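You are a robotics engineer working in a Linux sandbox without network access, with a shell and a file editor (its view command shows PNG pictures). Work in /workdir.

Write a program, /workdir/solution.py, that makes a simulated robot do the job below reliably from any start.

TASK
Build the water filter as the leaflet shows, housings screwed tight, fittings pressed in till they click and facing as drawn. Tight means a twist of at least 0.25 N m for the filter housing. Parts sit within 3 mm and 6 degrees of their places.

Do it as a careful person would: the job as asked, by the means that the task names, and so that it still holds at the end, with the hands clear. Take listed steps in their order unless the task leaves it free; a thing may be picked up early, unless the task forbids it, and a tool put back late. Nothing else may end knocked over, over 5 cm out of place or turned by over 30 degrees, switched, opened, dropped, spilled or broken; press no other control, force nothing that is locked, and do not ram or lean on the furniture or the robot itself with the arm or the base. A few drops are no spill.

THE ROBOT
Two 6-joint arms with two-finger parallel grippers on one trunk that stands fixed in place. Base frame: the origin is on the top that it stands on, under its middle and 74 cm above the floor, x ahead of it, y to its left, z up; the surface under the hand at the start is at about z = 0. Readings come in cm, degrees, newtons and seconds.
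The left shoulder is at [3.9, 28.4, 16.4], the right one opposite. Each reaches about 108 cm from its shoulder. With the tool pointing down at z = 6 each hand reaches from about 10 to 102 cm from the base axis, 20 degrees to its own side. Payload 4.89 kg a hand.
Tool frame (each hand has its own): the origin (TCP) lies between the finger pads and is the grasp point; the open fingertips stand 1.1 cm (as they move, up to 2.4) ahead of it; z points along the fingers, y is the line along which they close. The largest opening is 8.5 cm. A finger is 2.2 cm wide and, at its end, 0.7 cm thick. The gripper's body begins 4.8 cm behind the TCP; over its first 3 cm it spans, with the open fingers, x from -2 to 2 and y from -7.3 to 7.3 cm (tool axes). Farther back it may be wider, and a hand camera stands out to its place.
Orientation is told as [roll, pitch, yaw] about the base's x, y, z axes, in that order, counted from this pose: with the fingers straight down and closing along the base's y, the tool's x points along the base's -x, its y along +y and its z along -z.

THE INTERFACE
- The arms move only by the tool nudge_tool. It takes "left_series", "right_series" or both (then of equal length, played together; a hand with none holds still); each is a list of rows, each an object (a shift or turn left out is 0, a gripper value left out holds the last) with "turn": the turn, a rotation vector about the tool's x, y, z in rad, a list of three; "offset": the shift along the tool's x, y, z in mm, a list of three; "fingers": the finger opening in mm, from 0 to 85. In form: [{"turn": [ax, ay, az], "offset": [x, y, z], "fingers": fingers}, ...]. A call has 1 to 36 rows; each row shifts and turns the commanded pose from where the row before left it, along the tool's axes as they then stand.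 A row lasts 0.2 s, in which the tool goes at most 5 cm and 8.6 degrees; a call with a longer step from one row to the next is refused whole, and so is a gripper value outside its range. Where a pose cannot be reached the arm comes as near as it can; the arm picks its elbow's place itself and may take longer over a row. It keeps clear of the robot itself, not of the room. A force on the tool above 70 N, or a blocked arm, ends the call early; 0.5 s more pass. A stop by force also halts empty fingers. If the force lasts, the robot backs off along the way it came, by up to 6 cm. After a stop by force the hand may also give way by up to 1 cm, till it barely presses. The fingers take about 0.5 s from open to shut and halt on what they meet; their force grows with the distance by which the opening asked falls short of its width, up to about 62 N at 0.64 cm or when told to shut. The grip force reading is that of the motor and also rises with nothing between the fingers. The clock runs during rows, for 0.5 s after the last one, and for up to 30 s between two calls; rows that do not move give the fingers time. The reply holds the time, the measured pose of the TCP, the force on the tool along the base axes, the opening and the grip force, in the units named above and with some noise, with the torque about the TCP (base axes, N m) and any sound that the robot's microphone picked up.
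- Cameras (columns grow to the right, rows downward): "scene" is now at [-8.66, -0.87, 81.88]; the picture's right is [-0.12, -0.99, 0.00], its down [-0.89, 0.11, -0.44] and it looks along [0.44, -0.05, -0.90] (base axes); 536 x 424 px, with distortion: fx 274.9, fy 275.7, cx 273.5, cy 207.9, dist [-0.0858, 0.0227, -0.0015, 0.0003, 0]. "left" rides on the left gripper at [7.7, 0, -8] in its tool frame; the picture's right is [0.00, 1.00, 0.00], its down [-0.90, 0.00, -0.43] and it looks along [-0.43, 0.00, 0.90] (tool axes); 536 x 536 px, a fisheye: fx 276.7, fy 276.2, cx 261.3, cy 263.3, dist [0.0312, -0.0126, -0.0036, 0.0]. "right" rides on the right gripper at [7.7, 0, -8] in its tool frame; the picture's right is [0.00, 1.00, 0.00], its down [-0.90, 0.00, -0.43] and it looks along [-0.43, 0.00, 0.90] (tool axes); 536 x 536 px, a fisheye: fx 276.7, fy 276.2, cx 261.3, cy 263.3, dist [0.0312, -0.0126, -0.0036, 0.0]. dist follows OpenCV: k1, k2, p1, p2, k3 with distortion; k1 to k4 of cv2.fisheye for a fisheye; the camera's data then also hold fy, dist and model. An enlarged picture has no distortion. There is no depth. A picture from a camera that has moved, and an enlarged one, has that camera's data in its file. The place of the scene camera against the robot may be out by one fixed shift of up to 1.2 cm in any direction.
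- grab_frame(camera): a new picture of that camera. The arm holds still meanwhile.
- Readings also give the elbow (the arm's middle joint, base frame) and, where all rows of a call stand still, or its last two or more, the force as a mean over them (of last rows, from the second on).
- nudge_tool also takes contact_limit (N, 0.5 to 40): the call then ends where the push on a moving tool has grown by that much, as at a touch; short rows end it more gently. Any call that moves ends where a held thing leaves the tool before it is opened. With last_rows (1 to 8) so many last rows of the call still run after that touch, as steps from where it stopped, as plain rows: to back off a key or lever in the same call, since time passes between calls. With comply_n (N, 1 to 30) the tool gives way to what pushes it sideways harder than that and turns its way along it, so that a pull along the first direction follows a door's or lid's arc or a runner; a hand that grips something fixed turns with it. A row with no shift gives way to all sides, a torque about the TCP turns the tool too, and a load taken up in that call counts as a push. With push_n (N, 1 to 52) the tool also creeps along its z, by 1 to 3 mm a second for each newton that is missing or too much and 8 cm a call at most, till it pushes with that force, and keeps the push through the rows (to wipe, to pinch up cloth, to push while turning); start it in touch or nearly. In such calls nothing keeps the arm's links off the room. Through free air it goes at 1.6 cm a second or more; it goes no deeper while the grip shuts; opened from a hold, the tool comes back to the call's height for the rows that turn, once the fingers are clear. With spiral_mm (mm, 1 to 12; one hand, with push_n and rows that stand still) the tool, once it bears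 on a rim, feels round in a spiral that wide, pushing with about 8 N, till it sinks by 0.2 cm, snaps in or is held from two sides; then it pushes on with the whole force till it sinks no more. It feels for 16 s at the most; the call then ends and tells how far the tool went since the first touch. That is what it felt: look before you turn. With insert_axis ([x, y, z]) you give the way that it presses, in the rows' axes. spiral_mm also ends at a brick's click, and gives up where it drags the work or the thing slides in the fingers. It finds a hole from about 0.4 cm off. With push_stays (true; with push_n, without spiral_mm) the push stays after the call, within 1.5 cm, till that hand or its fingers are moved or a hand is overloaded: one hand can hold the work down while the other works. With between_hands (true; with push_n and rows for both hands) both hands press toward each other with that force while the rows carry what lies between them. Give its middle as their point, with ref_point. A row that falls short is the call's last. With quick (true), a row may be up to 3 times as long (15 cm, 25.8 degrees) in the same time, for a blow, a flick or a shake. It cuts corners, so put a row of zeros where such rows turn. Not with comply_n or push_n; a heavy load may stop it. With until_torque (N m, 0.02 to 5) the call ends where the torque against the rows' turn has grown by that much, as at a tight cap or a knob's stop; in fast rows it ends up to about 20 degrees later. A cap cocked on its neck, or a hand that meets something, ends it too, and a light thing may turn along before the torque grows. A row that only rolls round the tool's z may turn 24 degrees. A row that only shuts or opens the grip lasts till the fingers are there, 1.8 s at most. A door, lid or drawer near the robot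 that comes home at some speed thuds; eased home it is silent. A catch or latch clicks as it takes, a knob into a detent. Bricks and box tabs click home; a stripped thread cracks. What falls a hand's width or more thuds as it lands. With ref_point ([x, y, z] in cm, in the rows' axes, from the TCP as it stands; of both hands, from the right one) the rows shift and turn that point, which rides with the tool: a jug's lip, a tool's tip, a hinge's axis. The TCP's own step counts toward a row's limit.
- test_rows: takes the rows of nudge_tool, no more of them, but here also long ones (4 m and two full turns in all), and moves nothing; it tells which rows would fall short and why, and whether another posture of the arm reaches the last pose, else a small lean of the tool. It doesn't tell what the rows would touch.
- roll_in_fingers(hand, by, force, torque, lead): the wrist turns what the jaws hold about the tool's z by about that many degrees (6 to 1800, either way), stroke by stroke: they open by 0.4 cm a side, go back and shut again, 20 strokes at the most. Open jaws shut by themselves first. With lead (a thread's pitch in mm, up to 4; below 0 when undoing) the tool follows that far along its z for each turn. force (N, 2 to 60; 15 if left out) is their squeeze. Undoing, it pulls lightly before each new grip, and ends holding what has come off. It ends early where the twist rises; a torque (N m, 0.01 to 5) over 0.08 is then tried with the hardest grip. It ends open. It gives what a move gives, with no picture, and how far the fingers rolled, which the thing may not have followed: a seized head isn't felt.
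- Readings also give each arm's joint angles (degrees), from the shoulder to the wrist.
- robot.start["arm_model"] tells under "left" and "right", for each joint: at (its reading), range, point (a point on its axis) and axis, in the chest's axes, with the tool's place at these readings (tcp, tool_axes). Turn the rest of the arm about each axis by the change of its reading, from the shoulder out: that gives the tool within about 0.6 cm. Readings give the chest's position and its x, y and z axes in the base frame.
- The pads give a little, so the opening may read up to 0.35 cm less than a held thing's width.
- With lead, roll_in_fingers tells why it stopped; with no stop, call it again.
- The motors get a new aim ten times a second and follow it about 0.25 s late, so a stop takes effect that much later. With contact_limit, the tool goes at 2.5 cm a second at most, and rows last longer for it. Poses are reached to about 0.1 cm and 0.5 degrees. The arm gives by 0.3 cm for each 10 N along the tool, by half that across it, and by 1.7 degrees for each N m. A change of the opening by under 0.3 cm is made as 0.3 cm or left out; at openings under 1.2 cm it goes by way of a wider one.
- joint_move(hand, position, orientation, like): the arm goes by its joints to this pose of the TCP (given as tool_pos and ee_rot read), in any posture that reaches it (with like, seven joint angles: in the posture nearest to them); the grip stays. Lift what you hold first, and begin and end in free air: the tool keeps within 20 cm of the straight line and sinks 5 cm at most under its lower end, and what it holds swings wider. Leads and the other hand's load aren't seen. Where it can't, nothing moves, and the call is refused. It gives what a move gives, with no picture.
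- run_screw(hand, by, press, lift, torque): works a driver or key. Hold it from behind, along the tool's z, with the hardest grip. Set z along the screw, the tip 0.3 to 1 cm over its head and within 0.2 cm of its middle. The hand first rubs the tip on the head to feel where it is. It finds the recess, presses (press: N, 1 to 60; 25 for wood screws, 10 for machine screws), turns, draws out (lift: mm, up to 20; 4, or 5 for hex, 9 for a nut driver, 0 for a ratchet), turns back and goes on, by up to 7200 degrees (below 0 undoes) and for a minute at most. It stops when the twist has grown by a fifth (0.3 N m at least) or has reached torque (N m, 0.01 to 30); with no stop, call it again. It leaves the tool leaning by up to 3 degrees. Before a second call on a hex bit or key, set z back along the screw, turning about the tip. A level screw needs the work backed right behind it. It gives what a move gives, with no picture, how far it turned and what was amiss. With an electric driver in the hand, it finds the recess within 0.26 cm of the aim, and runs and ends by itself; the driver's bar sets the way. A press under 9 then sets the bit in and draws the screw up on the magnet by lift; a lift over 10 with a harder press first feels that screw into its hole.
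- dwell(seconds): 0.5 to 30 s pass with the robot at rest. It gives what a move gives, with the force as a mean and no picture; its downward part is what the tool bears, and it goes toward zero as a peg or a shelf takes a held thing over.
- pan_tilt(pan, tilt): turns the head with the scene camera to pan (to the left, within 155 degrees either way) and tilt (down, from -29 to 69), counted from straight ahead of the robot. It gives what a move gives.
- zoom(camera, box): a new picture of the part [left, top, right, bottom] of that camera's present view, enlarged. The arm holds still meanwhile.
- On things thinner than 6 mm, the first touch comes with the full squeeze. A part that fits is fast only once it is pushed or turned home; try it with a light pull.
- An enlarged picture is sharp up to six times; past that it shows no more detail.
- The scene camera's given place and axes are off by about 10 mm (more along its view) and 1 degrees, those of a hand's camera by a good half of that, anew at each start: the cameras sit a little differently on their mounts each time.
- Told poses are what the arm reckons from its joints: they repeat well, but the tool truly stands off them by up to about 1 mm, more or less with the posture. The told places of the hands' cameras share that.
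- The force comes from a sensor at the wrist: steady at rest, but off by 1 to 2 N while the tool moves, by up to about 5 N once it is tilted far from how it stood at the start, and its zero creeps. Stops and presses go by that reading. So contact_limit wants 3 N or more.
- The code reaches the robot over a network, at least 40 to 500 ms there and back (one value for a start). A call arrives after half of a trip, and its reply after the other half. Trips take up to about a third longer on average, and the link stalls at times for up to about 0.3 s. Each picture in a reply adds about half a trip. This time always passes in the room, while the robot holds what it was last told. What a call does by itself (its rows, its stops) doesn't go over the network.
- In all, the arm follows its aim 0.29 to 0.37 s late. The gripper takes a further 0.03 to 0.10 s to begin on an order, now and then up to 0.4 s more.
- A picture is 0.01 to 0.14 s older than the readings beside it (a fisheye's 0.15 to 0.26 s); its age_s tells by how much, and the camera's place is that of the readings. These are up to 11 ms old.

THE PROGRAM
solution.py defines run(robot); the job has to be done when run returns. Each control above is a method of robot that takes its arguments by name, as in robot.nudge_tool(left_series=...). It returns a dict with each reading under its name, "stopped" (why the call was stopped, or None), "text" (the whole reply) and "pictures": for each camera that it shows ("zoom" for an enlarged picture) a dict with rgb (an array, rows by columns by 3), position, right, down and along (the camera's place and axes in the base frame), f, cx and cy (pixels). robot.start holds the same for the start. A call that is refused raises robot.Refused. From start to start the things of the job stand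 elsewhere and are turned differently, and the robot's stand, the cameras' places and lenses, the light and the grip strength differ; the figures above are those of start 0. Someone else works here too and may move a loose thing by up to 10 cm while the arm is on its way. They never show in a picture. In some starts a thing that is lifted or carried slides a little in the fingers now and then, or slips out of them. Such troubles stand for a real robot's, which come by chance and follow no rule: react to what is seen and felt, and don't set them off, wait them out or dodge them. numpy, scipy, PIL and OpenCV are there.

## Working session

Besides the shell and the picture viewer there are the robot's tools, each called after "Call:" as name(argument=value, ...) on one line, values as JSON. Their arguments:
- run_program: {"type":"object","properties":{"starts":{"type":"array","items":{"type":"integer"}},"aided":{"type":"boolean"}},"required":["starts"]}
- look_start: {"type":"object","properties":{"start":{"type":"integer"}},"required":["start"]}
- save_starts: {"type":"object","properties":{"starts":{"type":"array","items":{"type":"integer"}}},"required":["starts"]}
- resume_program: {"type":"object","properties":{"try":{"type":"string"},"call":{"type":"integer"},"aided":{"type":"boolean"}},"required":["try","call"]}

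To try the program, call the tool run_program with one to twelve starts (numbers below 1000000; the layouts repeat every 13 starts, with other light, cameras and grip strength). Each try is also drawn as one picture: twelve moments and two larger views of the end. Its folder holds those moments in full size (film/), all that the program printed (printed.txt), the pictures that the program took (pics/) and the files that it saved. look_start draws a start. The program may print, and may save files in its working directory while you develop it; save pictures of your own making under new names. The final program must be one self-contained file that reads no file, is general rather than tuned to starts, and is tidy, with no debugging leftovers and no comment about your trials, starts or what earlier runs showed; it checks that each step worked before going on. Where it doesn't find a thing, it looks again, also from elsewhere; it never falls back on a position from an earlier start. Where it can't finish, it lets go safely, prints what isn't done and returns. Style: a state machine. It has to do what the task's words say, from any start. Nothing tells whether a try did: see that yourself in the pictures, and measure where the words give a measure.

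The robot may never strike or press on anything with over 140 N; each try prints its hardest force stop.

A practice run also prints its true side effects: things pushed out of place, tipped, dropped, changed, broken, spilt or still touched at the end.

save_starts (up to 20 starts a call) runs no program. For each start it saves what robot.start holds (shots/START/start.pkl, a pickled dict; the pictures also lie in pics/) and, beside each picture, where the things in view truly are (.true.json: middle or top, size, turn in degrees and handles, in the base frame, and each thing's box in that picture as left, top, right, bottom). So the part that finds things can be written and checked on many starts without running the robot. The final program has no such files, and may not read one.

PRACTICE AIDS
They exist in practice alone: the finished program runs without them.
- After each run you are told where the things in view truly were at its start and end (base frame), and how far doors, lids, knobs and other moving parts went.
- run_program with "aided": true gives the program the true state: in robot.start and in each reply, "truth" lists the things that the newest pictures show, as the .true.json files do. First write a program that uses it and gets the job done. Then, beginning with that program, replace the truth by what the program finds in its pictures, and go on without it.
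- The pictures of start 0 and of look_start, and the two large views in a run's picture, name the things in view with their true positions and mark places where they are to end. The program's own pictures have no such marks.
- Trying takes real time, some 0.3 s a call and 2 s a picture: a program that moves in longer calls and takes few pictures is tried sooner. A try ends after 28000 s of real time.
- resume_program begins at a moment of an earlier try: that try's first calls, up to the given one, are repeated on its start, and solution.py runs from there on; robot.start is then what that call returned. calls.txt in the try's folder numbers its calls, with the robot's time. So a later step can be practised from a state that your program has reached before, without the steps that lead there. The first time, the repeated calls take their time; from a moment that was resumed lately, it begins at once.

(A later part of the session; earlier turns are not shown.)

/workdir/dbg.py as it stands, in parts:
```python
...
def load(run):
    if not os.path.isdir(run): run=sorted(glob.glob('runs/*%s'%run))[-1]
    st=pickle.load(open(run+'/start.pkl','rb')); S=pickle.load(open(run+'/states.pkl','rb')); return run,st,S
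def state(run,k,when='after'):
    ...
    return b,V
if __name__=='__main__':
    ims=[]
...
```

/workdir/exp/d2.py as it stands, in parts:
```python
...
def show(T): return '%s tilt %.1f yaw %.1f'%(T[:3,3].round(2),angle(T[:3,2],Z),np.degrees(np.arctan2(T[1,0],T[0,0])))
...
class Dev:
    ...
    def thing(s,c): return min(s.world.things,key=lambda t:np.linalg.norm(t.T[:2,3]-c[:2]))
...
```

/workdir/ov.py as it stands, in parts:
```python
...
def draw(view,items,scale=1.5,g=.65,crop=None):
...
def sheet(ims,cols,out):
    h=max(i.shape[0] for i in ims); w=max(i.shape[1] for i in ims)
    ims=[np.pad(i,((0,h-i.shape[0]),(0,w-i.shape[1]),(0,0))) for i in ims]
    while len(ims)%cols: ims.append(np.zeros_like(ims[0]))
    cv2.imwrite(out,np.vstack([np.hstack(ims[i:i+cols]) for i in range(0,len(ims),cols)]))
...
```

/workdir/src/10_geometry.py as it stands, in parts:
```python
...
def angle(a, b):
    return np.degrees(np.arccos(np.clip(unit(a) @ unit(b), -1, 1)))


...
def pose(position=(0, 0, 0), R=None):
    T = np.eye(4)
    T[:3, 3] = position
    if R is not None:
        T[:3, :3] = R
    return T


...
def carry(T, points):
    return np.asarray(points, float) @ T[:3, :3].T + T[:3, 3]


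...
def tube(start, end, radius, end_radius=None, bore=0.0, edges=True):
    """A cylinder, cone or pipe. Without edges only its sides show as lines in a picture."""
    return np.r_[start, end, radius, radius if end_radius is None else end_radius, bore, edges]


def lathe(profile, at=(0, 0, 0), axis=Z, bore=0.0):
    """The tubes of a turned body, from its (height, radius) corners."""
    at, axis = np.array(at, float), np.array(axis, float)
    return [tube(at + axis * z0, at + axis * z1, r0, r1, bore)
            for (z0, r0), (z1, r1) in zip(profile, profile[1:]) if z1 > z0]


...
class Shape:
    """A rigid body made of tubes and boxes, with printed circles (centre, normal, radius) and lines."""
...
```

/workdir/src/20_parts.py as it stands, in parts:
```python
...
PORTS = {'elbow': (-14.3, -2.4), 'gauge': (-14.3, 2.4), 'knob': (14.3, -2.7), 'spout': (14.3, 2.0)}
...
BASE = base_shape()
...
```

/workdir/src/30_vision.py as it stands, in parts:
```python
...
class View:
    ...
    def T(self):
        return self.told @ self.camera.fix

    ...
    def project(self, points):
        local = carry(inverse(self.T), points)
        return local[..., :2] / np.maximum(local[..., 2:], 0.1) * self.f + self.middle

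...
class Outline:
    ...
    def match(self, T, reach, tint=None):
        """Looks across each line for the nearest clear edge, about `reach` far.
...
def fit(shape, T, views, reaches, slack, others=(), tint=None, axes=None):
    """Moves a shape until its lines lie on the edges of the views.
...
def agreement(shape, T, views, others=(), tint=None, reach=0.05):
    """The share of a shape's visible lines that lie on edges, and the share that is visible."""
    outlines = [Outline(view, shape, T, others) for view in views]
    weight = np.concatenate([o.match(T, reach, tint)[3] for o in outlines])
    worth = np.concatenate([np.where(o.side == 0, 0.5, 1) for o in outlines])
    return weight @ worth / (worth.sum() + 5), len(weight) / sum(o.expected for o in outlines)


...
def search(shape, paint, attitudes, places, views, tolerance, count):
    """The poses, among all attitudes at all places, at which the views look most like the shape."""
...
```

```bash
cd /workdir && cat > t31.py <<'E'
from dbg import *
ims=[]
for run,ks in (('030_start57',(191,195)),('030_start58',(212,216)),('030_start53',(208,)),('030_start62',(199,))):
  for k in ks:
    b,V=state(run,k)
    for v in V:
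        ims.append(draw(v,[],crop=(carry(b.world.base,PORTS['spout']+(5,)),8,300)))
        ims.append(draw(v,[b.thing.body+((0,0,255),),(BASE,b.world.base,(0,255,0))],crop=(carry(b.world.base,PORTS['spout']+(5,)),8,300)))
sheet(ims,4,'v/a.png')
E
python3 t31.py; grep -A22 '^\[180\]' runs/030_start57/log.txt | cut -c1-200
```

```text
[180] pick #799 t1556 real2007 collar
      first_move collar n52 2.27 right w3.30 gcost0.18 lean10 open4.9 -> collar lean10 
      fit in pick moved [-0.05 -0.   -0.  ] [-0. -0.  0.] agree 0.83 vis 0.88 0.83 | true [29.8, -42.5, 2.3] t0 y-93.0 err [-0.03  0.02 -0.03]
      measure_grip 0.82 d[0.1  0.01 0.04] r[0.1 0.3 0.1] w3.33 at [ 29.72 -42.49   4.96] t0.0 y-90 | true [29.7, -42.5, 5.4] t0 y-92.0 err [0.02 0.01 0.03] 
[181] bring #808 t1573 real2021 collar
      first_move collar n2 1.65 right w3.30 gcost0.00 lean10 open3.3 -> collar lean10 
      measure_grip 0.78 d[0.07 0.04 0.02] r[ 0.1 -0.1  0.1] w3.33 at [ 19.56 -12.57  15.13] t0.5 y-100 | true [19.5, -12.7, 15.6] t0 y-102.0 err [0.06 0.13 0.01] 
      follow_base True 0.66 [32.26 -5.88  0.  ] t0.0 y-159 | true [32.2, -5.9] y-160.0 
[182] align #813 t1582 real2033 collar
      measure_grip 0.76 d[0.09 0.05 0.01] r[ 0.1 -0.1  0.1] w3.33 at [ 19.63 -12.73   5.1 ] t0.4 y-99 | true [19.5, -12.9, 5.5] t0 y-101.0 err [0.13 0.17 0.08] 
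      fit in align moved [0.03 0.09 0.02] [-0.   0.  -0.3] agree 0.63 vis 0.06 
[183] insert #818 t1594 real2044 collar
[184] release #819 t1597 real2051 collar
      release at [ 19.56 -12.57   3.18] t0.4 y-99 height -0.02 
[185] inspect #821 t1600 real2056 collar
      way_out n3 
      way_out n4 
      follow_base True 0.71 [32.2  -6.02  0.  ] t0.0 y-159 | true [32.2, -5.9] y-160.0 
      seen 0.85 [ 19.58 -12.62   3.15] t0.9 y-159 off [ 0.07  0.29 -0.06] | true [19.5, -12.7, 3.7] t0 y-101.0 err [ 0.08  0.09 -0.08]
[186] accept #825 t1610 real2063 collar
[187] choose #825 t1610 real2063 spout
[188] locate #825 t1610 real2063 spout
      detect ['spout'] any=(False,)
```

View /workdir/v/a.png

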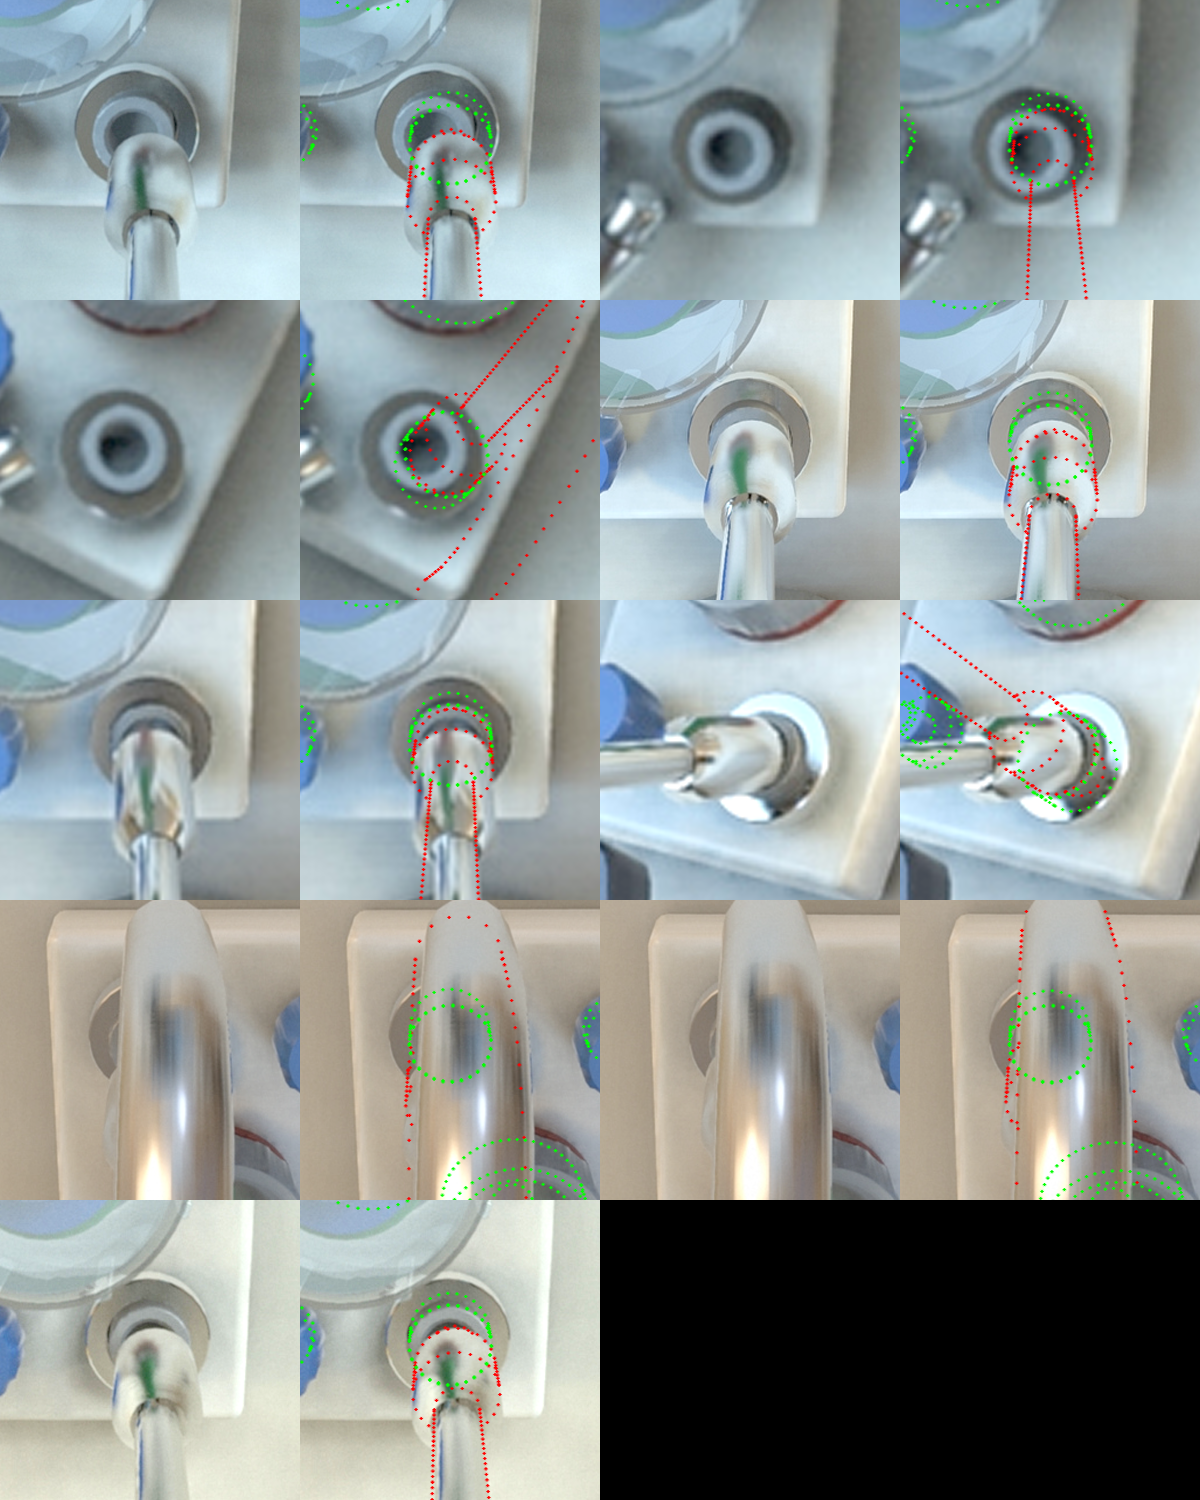

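```bash
cd /workdir && grep -hE '^ +spout 0' runs/030_start*/log.txt runs/028_start*/log.txt | cut -c1-150; python3 - <<'E'
import json,glob
for f in sorted(glob.glob('shots/*/pics/*.true.json')+glob.glob('shots/*/*.true.json')+glob.glob('start0/pics/*.true.json'))[:60]:
    d=json.load(open(f)); d=d if isinstance(d,list) else d.get('things',d)
    for t in d:
        if 'filter spout' in t['name']: print(f,t)
E
cat > t31.py <<'E'
from dbg import *
ims=[]
for run,ks in (('030_start58',(209,)),('030_start57',(188,199,202,203,204,205))):
  for k in ks:
    b,V=state(run,k)
    sp=[t for t in b.world.things if t.kind.name=='spout']
    if not sp: continue
    print(run,k,show(sp[0].T),len(V))
    for v in V[:3]:
        ims.append(draw(v,[sp[0].body+((0,0,255),)],crop=(sp[0].centre,20,420)))
sheet(ims[:9],3,'v/a.png')
E
python3 t31.py
```

```text
          spout 0.84 [ 34.62 -27.63   0.81] t0.0 y-83 
          spout 0.84 [ 34.51 -27.55   0.83] t0.0 y-82  
          spout 0.75 [ 37.9  -28.47   0.68] t0.0 y-94 
          spout 0.74 [ 37.8  -28.36   0.72] t0.0 y-93  
          spout 0.52 [ 18.15 -11.26  16.86] t166.5 y-71  (3.5s)
          spout 0.66 [ 18.08 -10.95   4.55] t105.1 y-104  (81.1s)
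          spout 0.65 [ 18.09 -11.01   4.94] t106.0 y-105  (2.1s)
          spout 0.65 [ 18.09 -11.01   4.94] t106.0 y-105  (5.1s)
          spout 0.53 [-5.63  1.22  0.1 ] t2.4 y1  (4.8s)
          spout 0.51 [-13.89   2.32   0.95] t89.3 y-90  
          spout 0.53 [3.08 2.09 0.69] t53.8 y178  (3.5s)
          spout 0.62 [ 20.04 -18.93   0.67] t89.1 y-118  (4.5s)
          spout 0.56 [ 20.22 -14.47   4.12] t103.0 y-101  (5.1s)
          spout 0.68 [49.68 -5.49  0.91] t91.6 y-30  (2.1s)
          spout 0.57 [ 23.38 -16.34   1.46] t89.7 y-119  (5.0s)
          spout 0.81 [ 31.37 -28.82   0.8 ] t0.0 y-94 
          spout 0.72 [ 31.75 -28.81   0.61] t0.0 y-95 | true [31.4, -31.5, 9.6] t1 y-95.0 err [ 0.12 -0.05 -0.49] 
          spout 0.60 [13.23 -4.01  3.66] t51.5 y-14  (3.6s)
          spout 0.56 [13.21 -4.    3.63] t51.2 y-14  
          spout 0.56 [13.21 -4.    3.63] t51.2 y-14  (5.2s)
          spout 0.57 [13.24 -3.99  3.52] t51.5 y-15  
          spout 0.57 [13.24 -3.99  3.52] t51.5 y-15  (5.2s)
          spout 0.57 [13.25 -3.99  3.55] t51.6 y-15  
          spout 0.57 [13.25 -3.99  3.55] t51.6 y-15  (5.2s)
          spout 0.76 [ 36.45 -28.84   0.85] t0.0 y-88 
          spout 0.77 [ 35.54 -18.42   0.73] t0.0 y-87 
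          spout 0.80 [ 36.57 -28.76   0.79] t0.0 y-90 
          spout 0.83 [ 39.39 -32.15   0.82] t0.0 y-89 
          spout 0.79 [ 39.6  -32.2    0.84] t0.0 y-90  
          spout 0.83 [ 36.53 -28.76   0.8 ] t0.0 y-90 
          spout 0.72 [40.27 15.17  1.18] t91.2 y119  (10.5s)
          spout 0.73 [ 36.51 -28.7    0.78] t0.0 y-90 
          spout 0.76 [ 37.54 -27.09   0.75] t0.0 y-94 
          spout 0.85 [ 36.38 -28.67   0.83] t0.0 y-90 
shots/7/pics/000_left.true.json {'name': 'filter spout', 'centre': [36.6, -31.6, 9.6], 'size': [7.6, 2.0, 16.6], 'yaw': -89.0, 'tilt': 1, 'foot_top_z': [1.3, 18.0], 'box': [-34, 101, -20, 122]}
shots/7/pics/000_right.true.json {'name': 'filter spout', 'centre': [36.6, -31.6, 9.6], 'size': [7.6, 2.0, 16.6], 'yaw': -89.0, 'tilt': 1, 'foot_top_z': [1.3, 18.0], 'box': [361, -43, 379, -35]}
shots/7/pics/000_scene.true.json {'name': 'filter spout', 'centre': [36.6, -31.6, 9.6], 'size': [7.6, 2.0, 16.6], 'yaw': -89.0, 'tilt': 1, 'foot_top_z': [1.3, 18.0], 'box': [332, 162, 363, 190]}
030_start58 209 [ 31.75 -28.81   0.61] tilt 0.0 yaw -94.8 2
030_start57 188 [ 37.8  -28.36   0.72] tilt 0.0 yaw -92.6 2
030_start57 199 [ 18.15 -11.26  16.86] tilt 166.5 yaw -70.6 2
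030_start57 202 [ 18.15 -11.26  16.86] tilt 166.5 yaw -70.6 0
030_start57 204 [ 18.08 -10.95   4.55] tilt 105.1 yaw -104.5 3
030_start57 205 [ 18.08 -10.95   4.55] tilt 105.1 yaw -104.5 0
```

View /workdir/v/a.png

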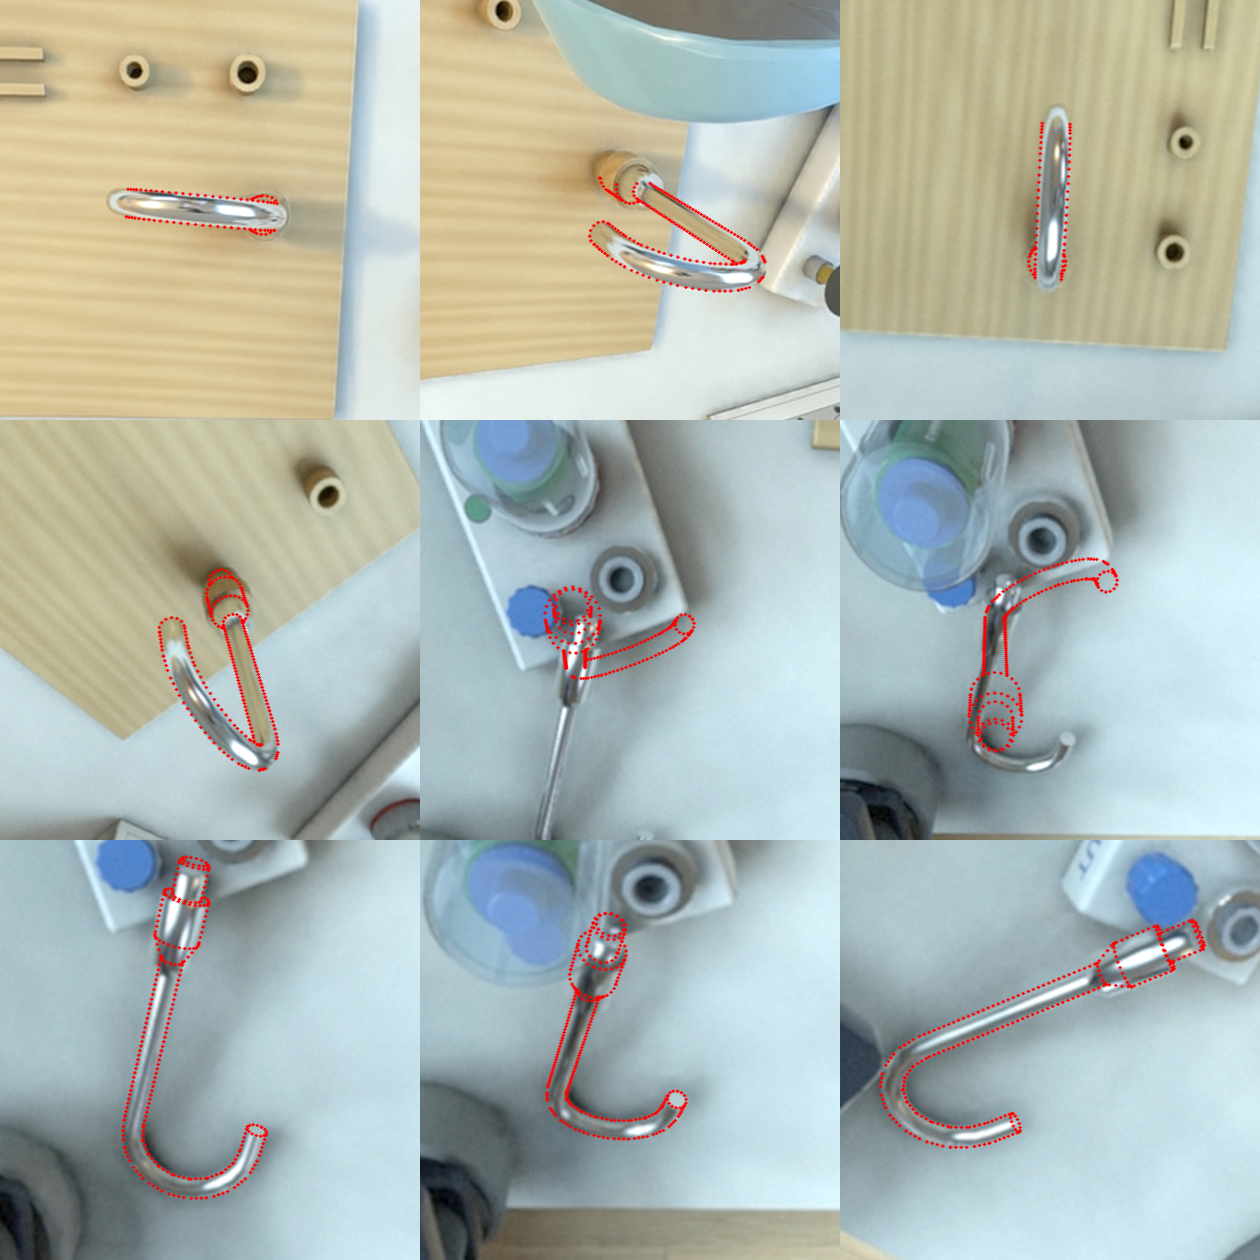

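```bash
cd /workdir && cat > t32.py <<'E'
from dbg import *
def rect(v,T,lo,hi,s):
    xs=np.arange(lo[0],hi[0],1/s); zs=np.arange(lo[1],hi[1],1/s); Zz,Xx=np.meshgrid(zs,xs)
    P=carry(T,np.dstack([Xx,0*Xx,Zz])); im=cv2.remap(v.rgb[...,::-1],*np.moveaxis(v.project(P).astype(np.float32),2,0),cv2.INTER_CUBIC)
    im=(255*np.clip(im/np.percentile(im,99.7),0,1)**.8).astype(np.uint8)
    for z in range(int(lo[1])+1,int(hi[1])+1):
        for x in range(int(lo[0]),int(hi[0])+1):
            cv2.drawMarker(im,(int((z-lo[1])*s),int((x-lo[0])*s)),(0,0,255),0,5)
        cv2.putText(im,str(z),(int((z-lo[1])*s)-4,12),0,.4,(0,0,255))
    return im
if __name__=='__main__':
  run,st,S=load('030_start57'); ims=[]
  for k,s in enumerate(S):
    if k>200 and s['name']=='locate':
        b,V=state(run,k); sp=[t for t in b.world.things if t.kind.name=='spout']
        if sp:
            for v in V:
                a=angle(sp[0].T[:3,1],v.eye-sp[0].centre); a=min(a,180-a); print(k,v.n,show(sp[0].T),'%.2f'%sp[0].score,'obl %.0f'%a, '%.0f'%np.linalg.norm(v.eye-sp[0].centre))
                if a<32: ims.append(rect(v,sp[0].T,(-1.6,-.9),(7.1,17.6),60))
  sheet(ims[:3],1,'v/a.png')
E
python3 t32.py
```

```text
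207 900 [ 18.09 -11.01   4.94] tilt 106.0 yaw -104.8 0.65 obl 16 31
207 903 [ 18.09 -11.01   4.94] tilt 106.0 yaw -104.8 0.65 obl 50 31
207 906 [ 18.09 -11.01   4.94] tilt 106.0 yaw -104.8 0.65 obl 41 31
214 939 [3.08 2.09 0.69] tilt 53.8 yaw 178.2 0.53 obl 89 38
214 942 [3.08 2.09 0.69] tilt 53.8 yaw 178.2 0.53 obl 65 37
222 968 [ 20.22 -14.47   4.12] tilt 103.0 yaw -101.3 0.56 obl 14 30
222 971 [ 20.22 -14.47   4.12] tilt 103.0 yaw -101.3 0.56 obl 24 30
222 974 [ 20.22 -14.47   4.12] tilt 103.0 yaw -101.3 0.56 obl 25 29
229 998 [49.68 -5.49  0.91] tilt 91.6 yaw -30.2 0.68 obl 3 30
229 1001 [49.68 -5.49  0.91] tilt 91.6 yaw -30.2 0.68 obl 35 31
229 1004 [49.68 -5.49  0.91] tilt 91.6 yaw -30.2 0.68 obl 36 31
```

View /workdir/v/a.png

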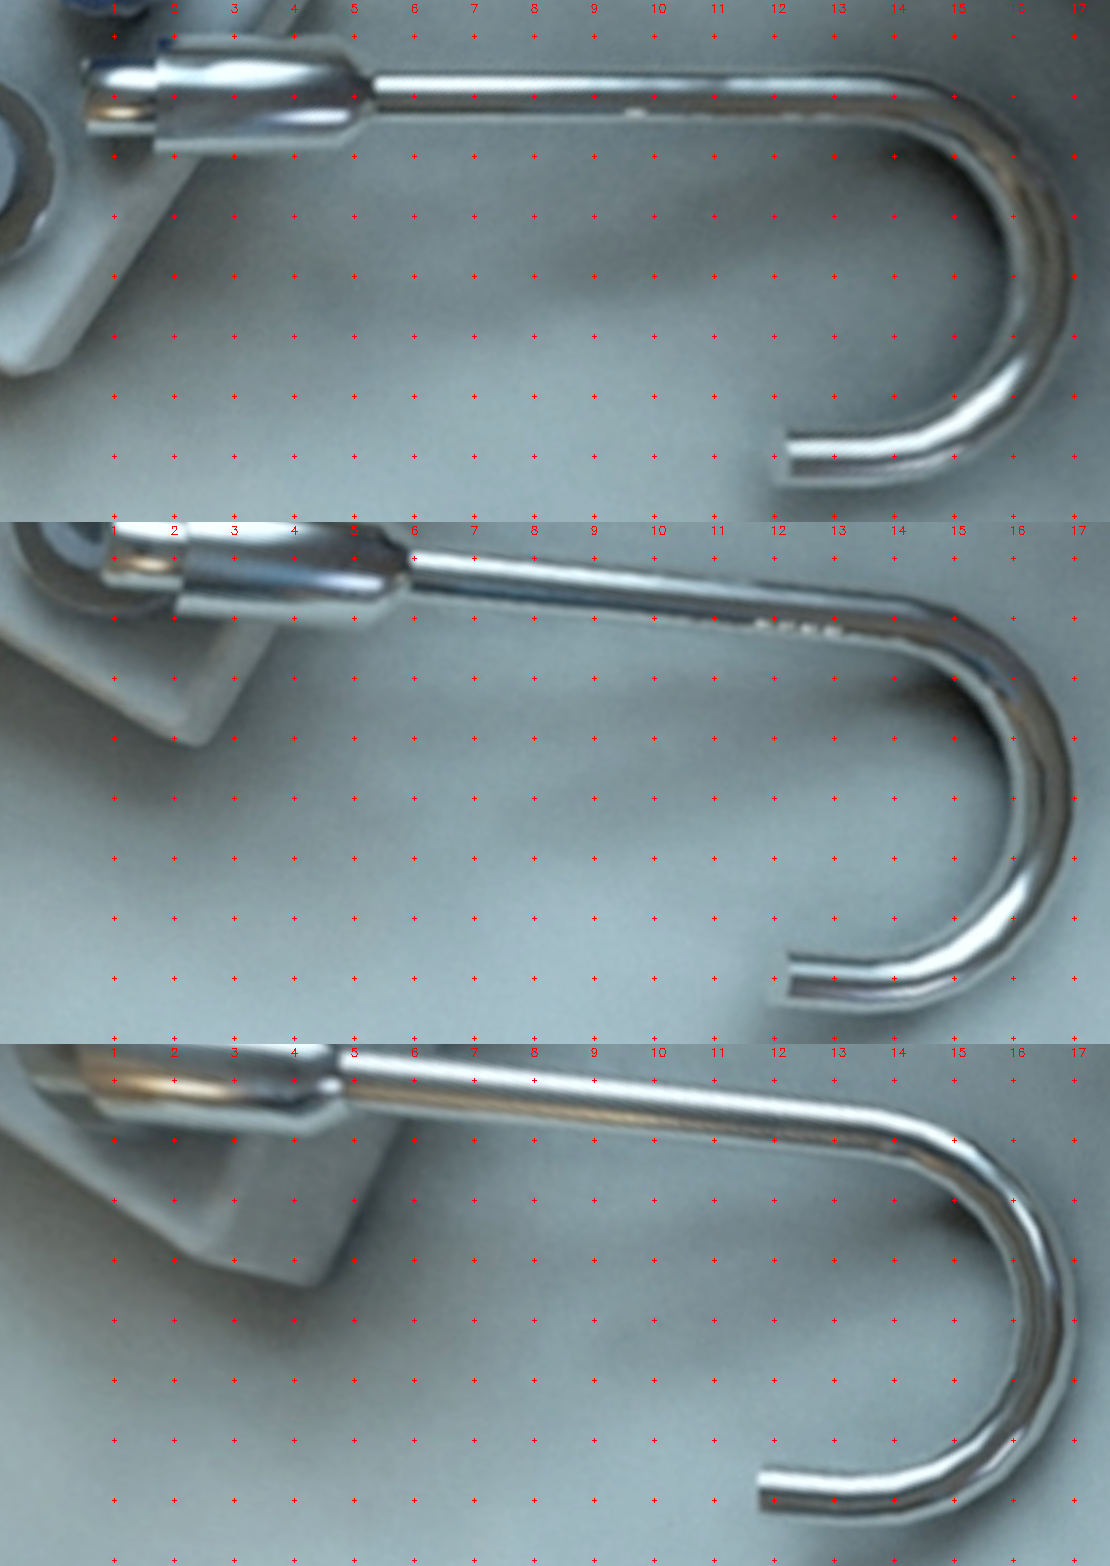

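```bash
cd /workdir && cat > t33.py <<'E'
from t32 import *
def sp(stem=1.2,boss=4.2,cone=4.9,H=13.1,R=3.0,tip=11.6,r=0.5,rb=1.0,rs=.65):
    bend=np.radians(np.arange(0,181,18))
    way=[(0,0,cone)]+[(R-R*np.cos(a),0,H+R*np.sin(a)) for a in bend]+[(2*R,0,tip)]
    return Shape(lathe([(0,rs-.1),(0.1,rs),(stem,rs),(stem,rb),(boss,rb),(cone,r)])+[tube(a,b,r,edges=False) for a,b in zip(way,way[1:])],circles=[(np.array(way[-1]),Z,r)],step=.2)
data=[]
for k in (207,229,222):
    b,V=state('030_start57',k); T=[t for t in b.world.things if t.kind.name=='spout'][0].T@pose((0,0,.45)); 
    T=fit(sp(),T,V,[.6,.4,.3,.2,.1,.05],(1,1,1,8,8,8)); data.append([V,T]); print(show(T),agreement(sp(),T,V))
ims=[rect(data[1][0][0],data[1][1],(-1.6,-.9),(7.1,17.6),60),rect(data[0][0][0],data[0][1],(-1.6,-.9),(7.1,17.6),60)]
ims.append(np.hstack([draw(v,[(sp(),data[1][1],(0,0,255))],crop=(carry(data[1][1],(2,0,8)),19,555)) for v in data[1][0][1:]]))
sheet(ims,1,'v/a.png')
P=dict(stem=1.2,boss=4.2,cone=4.9,H=13.1,R=3.0,tip=11.6,r=.5,rb=1.,rs=.65)
for name in P:
    out=[]
    for d in np.array([-2,-1,0,1,2])*(.04 if name in('r','rb','rs','R') else .12):
        s=sp(**dict(P,**{name:P[name]+d})); out.append('%.2f:%.3f'%(P[name]+d,np.mean([agreement(s,fit(s,T,V,[.1,.05],(.3,.3,.3,3,3,3)),V,reach=.03)[0] for V,T in data])))
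    print(name,out)
E
python3 t33.py
```

```text
[ 17.65 -10.9    4.81] tilt 106.1 yaw -104.8 (np.float64(0.6870724011588913), np.float64(1.0))
[49.7  -5.74  1.25] tilt 93.0 yaw -31.0 (np.float64(0.7696489379761571), np.float64(1.0))
[ 19.83 -14.15   3.78] tilt 102.1 yaw -100.3 (np.float64(0.6311962183179562), np.float64(1.0))
stem ['0.96:0.681', '1.08:0.691', '1.20:0.694', '1.32:0.689', '1.44:0.686']
boss ['3.96:0.690', '4.08:0.690', '4.20:0.694', '4.32:0.696', '4.44:0.693']
cone ['4.66:0.696', '4.78:0.697', '4.90:0.694', '5.02:0.693', '5.14:0.690']
H ['12.86:0.679', '12.98:0.697', '13.10:0.694', '13.22:0.686', '13.34:0.669']
R ['2.92:0.683', '2.96:0.693', '3.00:0.694', '3.04:0.692', '3.08:0.686']
tip ['11.36:0.683', '11.48:0.690', '11.60:0.694', '11.72:0.697', '11.84:0.694']
r ['0.42:0.727', '0.46:0.720', '0.50:0.694', '0.54:0.649', '0.58:0.618']
rb ['0.92:0.691', '0.96:0.697', '1.00:0.694', '1.04:0.688', '1.08:0.677']
rs ['0.57:0.695', '0.61:0.696', '0.65:0.694', '0.69:0.691', '0.73:0.685']
```

View /workdir/v/a.png

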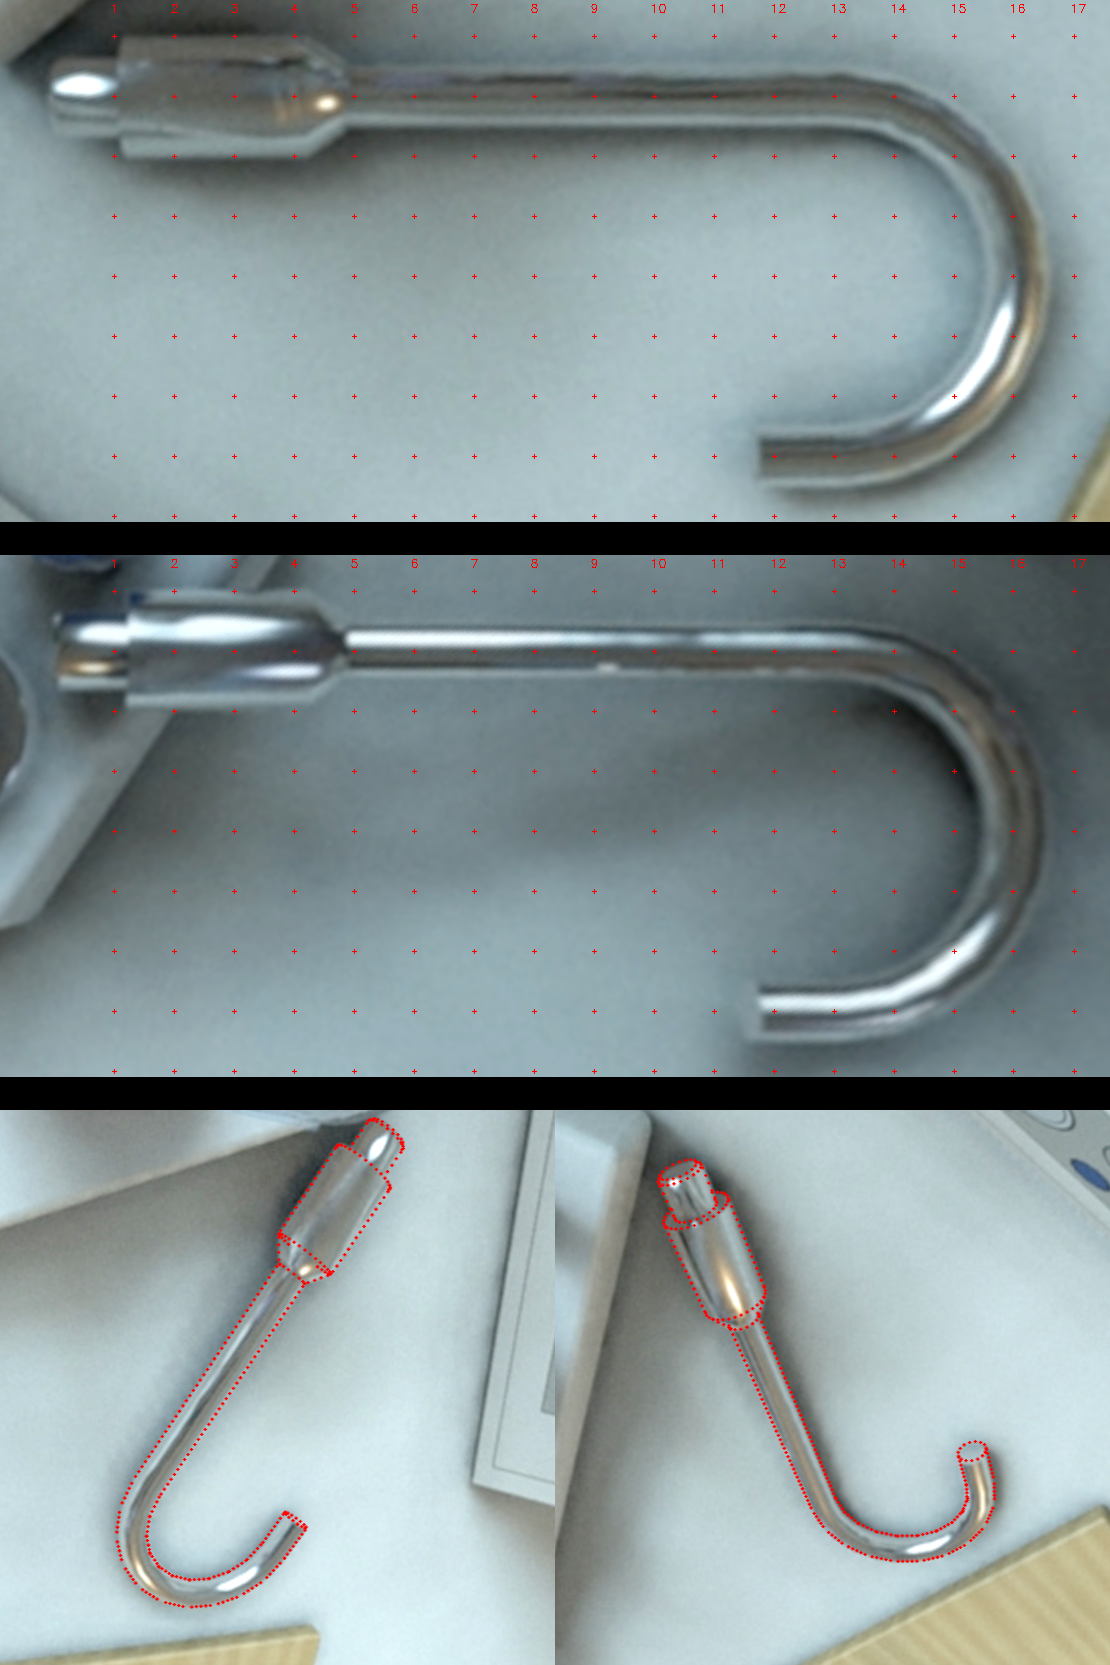

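```bash
cd /workdir && grep -A30 '^\[160\]' runs/030_start61/log.txt | cut -c1-200; grep -A26 '^\[163\] insert' runs/030_start61/detail.txt | grep nudge | cut -c1-220; for s in 53 57 58 61 62; do echo $s $(grep -oE 'w[0-9.]+ g[1-9][0-9]' runs/030_start$s/detail.txt | sort | uniq -c | sort -rn | head -9 | awk '{print $2,$3}' | tr '\n' ';'); done
```

```text
[160] pick #766 t1454 real1926 elbow
      first_move elbow n6 1.40 right w2.00 gcost0.07 lean0 open3.6 -> elbow lean0 
      fit in pick moved [ 0.15 -0.1   0.  ] [ 0.   0.  -0.2] agree 0.81 vis 1.00 0.81 | true [28.2, -29.6, 3.5] t0 y-2.0 err [ 0.14 -0.2   0.16]
      measure_grip 0.53 d[ 0.03 -0.03 -0.03] r[-0.2  0.3  0.1] w1.95 at [ 29.28 -29.84   4.75] t0.2 y179 | true [28.1, -29.8, 6.7] t1 y-1.0 err [ 0.14 -0.03  0.15] 
[161] bring #777 t1473 real1941 elbow
      first_move elbow n2 1.37 right w2.00 gcost0.00 lean0 open2.0 -> elbow lean0 
      measure_grip 0.86 d[ 0.1  -0.07  0.05] r[-0.4  1.6 -0. ] w1.95 at [13.66  3.53 15.04] t1.1 y143 | true [12.8, 4.3, 17.1] t1 y-37.0 err [ 0.06 -0.17  0.06] 
      follow_base True 0.74 [26.38 -2.87 -0.  ] t0.0 y-38 | true [26.3, -2.8] y-38.0 
[162] align #782 t1480 real1950 elbow
      measure_grip 0.86 d[ 0.1  -0.08  0.03] r[-0.4  1.5 -0.1] w1.95 at [13.62  3.98  5.06] t0.3 y142 | true [12.8, 4.8, 7.1] t1 y-38.0 err [ 0.01 -0.19  0.07] 
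      fit in align moved [ 0.05 -0.07 -0.01] [ 0.   0.  -0.1] agree 0.65 vis 0.14 
[163] insert #786 t1489 real1960 elbow
[164] push #788 t1494 real1973 elbow
[165] release #790 t1500 real1990 elbow
      release at [13.59  4.01  2.61] t0.5 y142 height -0.78 
[166] inspect #792 t1503 real1996 elbow
      follow_base True 0.80 [26.41 -2.86 -0.  ] t0.0 y-39 | true [26.3, -2.7] y-39.0 
      seen 0.81 [13.7   4.13  3.56] t0.7 y137 off [-0.02 -0.04  0.17] | true [12.9, 5.0, 5.6] t0 y-43.0 err [ 0.05 -0.18  0.07]
[167] pick #796 t1507 real2000 elbow
      first_move elbow n11 1.42 left w2.00 gcost0.17 lean1 open3.6 -> elbow lean0 
      way_out n3 
      way_out n3 
      fit in pick moved [-0.2   0.18 -0.  ] [-0.   0.  -0.3] agree 0.81 vis 1.00 0.81 | true [12.9, 5.0, 5.6] t0 y-43.0 err [-0.15  0.    0.07]
[168] push #806 t1530 real2018 elbow
[169] release #808 t1535 real2034 elbow
      release at [13.68  4.21  2.26] t0.5 y137 height -1.13 
[170] inspect #810 t1539 real2043 elbow
      way_out n3 
      way_out n5 
      follow_base True 0.67 [26.27 -2.77 -0.  ] t0.0 y-40 | true [26.0, -3.0] y-37.0 
      seen 0.51 [13.5   4.45  3.59] t1.5 y137 off [-0.21 -0.02  0.19] | true [12.8, 2.7, 5.6] t0 y71.0 err [-0.01  2.44  0.11]
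   #787 nudge r n11 {'contact_limit': 5} f -> [13.77, 4.05, 9.11] [-0.5, -1.2, -38.1] w1.95 g33 F[-0.7, 0.4, 1.1] M[-0.05, -0.06, 0.0] stopped in row 5 (right hand): the force on the tool changed by as much as was asked;
   #788 nudge r n2 {'push_n': 20, 'spiral_mm': 4} f -> [13.72, 4.06, 8.14] [-0.5, -1.0, -38.1] w1.95 g33 F[-1.0, 0.6, 1.6] M[-0.1, -0.08, 0.01] stopped in row 2 (right hand): it sank and bears again, or is held from two 
   #789 nudge r n13 {'contact_limit': 25} f -> [13.7, 4.09, 8.13] [-0.5, -1.0, -38.1] w1.95 g34 F[-1.3, -0.3, 1.3] M[-0.05, -0.11, 0.0] stopped in row 7 (right hand): the force on the tool changed by as much as was asked
   #790 nudge r n13 {'contact_limit': 40} f -> [13.67, 4.08, 7.18] [-0.3, -1.0, -38.1] w1.95 g33 F[-1.4, -1.9, 2.8] M[0.13, -0.14, -0.02] stopped in row 13 (right hand): the force on the tool changed by as much as was as
   #791 nudge r n1  f26.5 -> [13.67, 4.08, 7.31] [0.0, -1.0, -37.9] w2.59 g0 F[-3.7, -1.0, 3.2] M[0.13, -0.24, 0.06]  
   #792 nudge r n4  f -> [13.68, 4.17, 10.2] [-0.3, -1.0, -38.1] w2.64 g0 F[-0.1, 0.6, -0.6] M[-0.08, -0.02, -0.02]  
   #795 nudge r n12  f -> [19.27, -3.37, 18.57] [5.4, 29.2, -42.5] w2.64 g0 F[-2.5, -1.2, 0.8] M[0.1, -0.29, -0.24]  
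   #798 nudge r n14  f -> [48.0, -36.02, 45.99] [-0.2, 0.2, 0.0] w2.64 g0 F[0.2, 0.8, 0.1] M[-0.12, 0.02, -0.01]  
   #799 nudge l n1  f36.0 -> [48.19, 36.13, 45.83] [-0.2, 0.3, -0.2] w3.65 g0 F[0.3, 0.1, 0.9] M[-0.02, 0.09, 0.04]  
   #801 nudge l n20  f -> [16.35, 3.66, 17.43] [2.8, -1.7, -37.5] w3.65 g0 F[0.8, 0.1, 1.2] M[0.0, 0.18, 0.06]  
   #802 nudge l n7 {'contact_limit': 12} f -> [13.7, 4.06, 11.5] [0.1, 0.6, -42.9] w3.65 g0 F[0.7, -0.2, 1.5] M[0.02, 0.15, 0.05]  
   #804 nudge l n2  f -> [13.49, 4.28, 11.52] [0.1, 0.6, -42.9] w3.65 g0 F[1.0, -0.4, 1.0] M[0.05, 0.18, 0.05]  
53 w5.40 g50;w0.65 g50;w3.80 g50;w5.36 g50;w3.38 g49;w1.60 g51;w5.43 g50;w3.80 g49;w2.51 g50;
57 w0.99 g36;w0.63 g51;w1.59 g31;w5.40 g41;w1.95 g31;w4.08 g36;w3.36 g30;w2.55 g46;w1.56 g31;
58 w5.32 g51;w5.43 g51;w5.40 g51;w0.65 g51;w4.07 g51;w1.60 g52;w3.80 g51;w5.32 g50;w3.27 g51;
61 w1.95 g34;w0.67 g56;w1.95 g33;w5.44 g45;w1.57 g34;w5.44 g50;w3.81 g34;w1.60 g34;w4.13 g39;
62 w5.43 g45;w0.68 g45;w5.36 g45;w3.33 g40;w5.40 g45;w1.96 g46;w1.60 g29;w0.68 g46;w4.08 g44;
```

```bash
cd /workdir && grep -A16 '^\[168\] push' runs/030_start61/detail.txt | grep -E 'nudge|zoom' | cut -c1-220;  grep -B3 '^\[168\] push' runs/030_start61/detail.txt | cut -c1-200; python3 - <<'E'
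import re,glob
for d in sorted(glob.glob('runs/030_start*'))+sorted(glob.glob('runs/028_start*')):
    out=[];seat=''; last=None
    for l in open(d+'/detail.txt'):
        m=re.match(r'\[(\d+)\] (\w+) #\d+ t\d+ real\d+ (\w+)',l)
        if m: seat=m[3]
        if 'nudge' in l and ('snap' in l): out.append('%s:%s'%(seat,re.search(r'\{.*\}',l)[0] if '{' in l else '-'))
    print(d[5:],' '.join(out).replace("'contact_limit': ",''))
E
grep -A14 '^\[96\]' runs/030_start58/log.txt | cut -c1-200; grep -A8 '^\[97\] align' runs/030_start58/detail.txt | grep nudge | cut -c1-220
```

```text
   #807 nudge l n13 {'contact_limit': 25} f -> [13.58, 4.32, 8.37] [0.2, 0.6, -42.9] w1.95 g33 F[0.8, 0.7, 1.2] M[-0.05, 0.11, 0.07] stopped in row 7 (left hand): the force on the tool changed by as much as was asked; th
   #808 nudge l n13 {'contact_limit': 40} f -> [13.65, 4.2, 7.2] [0.3, 0.1, -42.9] w1.95 g33 F[2.4, 5.9, 34.0] M[0.05, 0.08, 0.04]  
   #809 nudge l n1  f26.5 -> [13.63, 4.22, 7.24] [0.4, 0.1, -42.8] w2.64 g0 F[-0.6, 0.0, 1.8] M[0.03, 0.07, 0.06]  
   #810 nudge l n5  f -> [13.52, 4.32, 9.01] [0.4, 0.8, -42.8] w2.64 g0 F[0.8, 0.5, 0.2] M[-0.06, 0.17, 0.03]  
   #811 zoom left [112, 144, 438, 470]
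   #813 nudge l n36  f -> [27.31, -0.98, 33.51] [-9.0, 7.1, -87.8] w2.64 g0 F[0.8, 0.6, 0.8] M[-0.08, 0.14, 0.09]  
   #814 nudge l n8  f -> [17.51, -1.03, 20.3] [-18.4, 10.6, -95.6] w2.64 g0 F[0.6, 0.8, 0.7] M[-0.14, 0.09, 0.12]  
   #815 zoom left [173, 108, 369, 304]
   #804 nudge l n2  f -> [13.49, 4.28, 11.52] [0.1, 0.6, -42.9] w3.65 g0 F[1.0, -0.4, 1.0] M[0.05, 0.18, 0.05]  
   #805 nudge l n6 {'contact_limit': 6} f -> [13.5, 4.28, 8.5] [0.1, 0.6, -42.9] w3.65 g0 F[0.2, 0.2, 1.1] M[-0.03, 0.08, 0.04]  
   #806 nudge l n1  f12.5 -> [13.53, 4.31, 8.52] [0.2, 0.6, -42.9] w1.95 g33 F[0.4, 0.5, 1.8] M[-0.05, 0.08, 0.06]  
[168] push #806 t1530 real2018 elbow
030_start53 gauge:{25} elbow:{40} knob:{25} spout:{25}
030_start57 gauge:{'push_n': 20, 'spiral_mm': 4} elbow:{25} knob:{40}
030_start58 gauge:{25} elbow:{25} knob:{40}
030_start59 
030_start60 
030_start61 gauge:{40}
030_start62 gauge:{40} elbow:{40} knob:{25} spout:{25}
028_start0 gauge:{40} elbow:{40} knob:{25}
028_start2 gauge:{25} elbow:{40}
028_start3 
028_start4 
[96] bring #422 t758 real1045 housing at the white dot
      first_move housing n2 1.68 right w5.30 gcost0.00 lean133 open5.3 -> housing at the white dot lean44 
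      measure_grip 0.77 d[-1.32 -0.02 -0.85] r[  0.1 -10.1  -0. ] w5.40 at [33.99 -7.66 14.44] t11.2 y56 | true [32.9, -9.0, 19.8] t1 y72.0 err [ 0.54  0.53 -0.45] 
      follow_base True 0.66 [25.04 -6.36 -0.  ] t0.0 y161 | true [25.2, -6.2] y161.0 
[97] align #426 t764 real1053 housing at the white dot
  !!! TROUBLE the part met something on its way down
[98] recover #428 t769 real1057 housing at the white dot
      measure_grip 0.70 d[-1.24 -0.04 -0.85] r[ 0.1 -9.8 -0. ] w5.40 at [33.06 -9.32 16.39] t0.6 y56 | true [32.6, -9.7, 21.9] t11 y72.0 err [ 0.48  0.42 -0.51] 
[99] bring #431 t773 real1064 housing at the white dot
      first_move housing n2 1.94 right w5.30 gcost0.00 lean55 open5.3 -> housing at the white dot lean55 
      measure_grip 0.74 d[-1.36 -0.01 -0.89] r[  0.1 -10.9   0. ] w5.40 at [33.05 -9.03 14.66] t0.9 y55 | true [32.6, -9.6, 20.2] t10 y72.0 err [ 0.42  0.5  -0.54] 
      follow_base True 0.62 [25.06 -6.35 -0.  ] t0.0 y161 | true [25.2, -6.2] y161.0 
[100] align #435 t776 real1068 housing at the white dot
  !!! TROUBLE the part met something on its way down
[101] recover #437 t780 real1072 housing at the white dot
   #427 nudge r n3  f -> [33.63, -8.36, 23.79] [-0.1, 55.4, 55.9] w5.40 g51 F[-1.8, -2.4, 0.7] M[0.36, -0.26, 0.02]  
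   #428 nudge r n18 {'contact_limit': 6} f -> [33.62, -8.37, 22.41] [-0.1, 55.4, 55.9] w5.40 g51 F[-2.0, -2.2, 2.3] M[0.34, -0.27, 0.04] stopped in row 5 (right hand): the force on the tool changed by as much as was aske
   #429 nudge r n3  f -> [33.62, -8.37, 22.41] [-0.1, 55.4, 55.9] w5.40 g51 F[-2.0, -2.2, 1.1] M[0.34, -0.28, 0.05]  
   #430 nudge r n7 {'contact_limit': 15} f -> [33.63, -8.38, 25.7] [-0.1, 55.4, 55.9] w5.40 g51 F[-1.9, -2.3, 0.5] M[0.34, -0.26, 0.03]  
```

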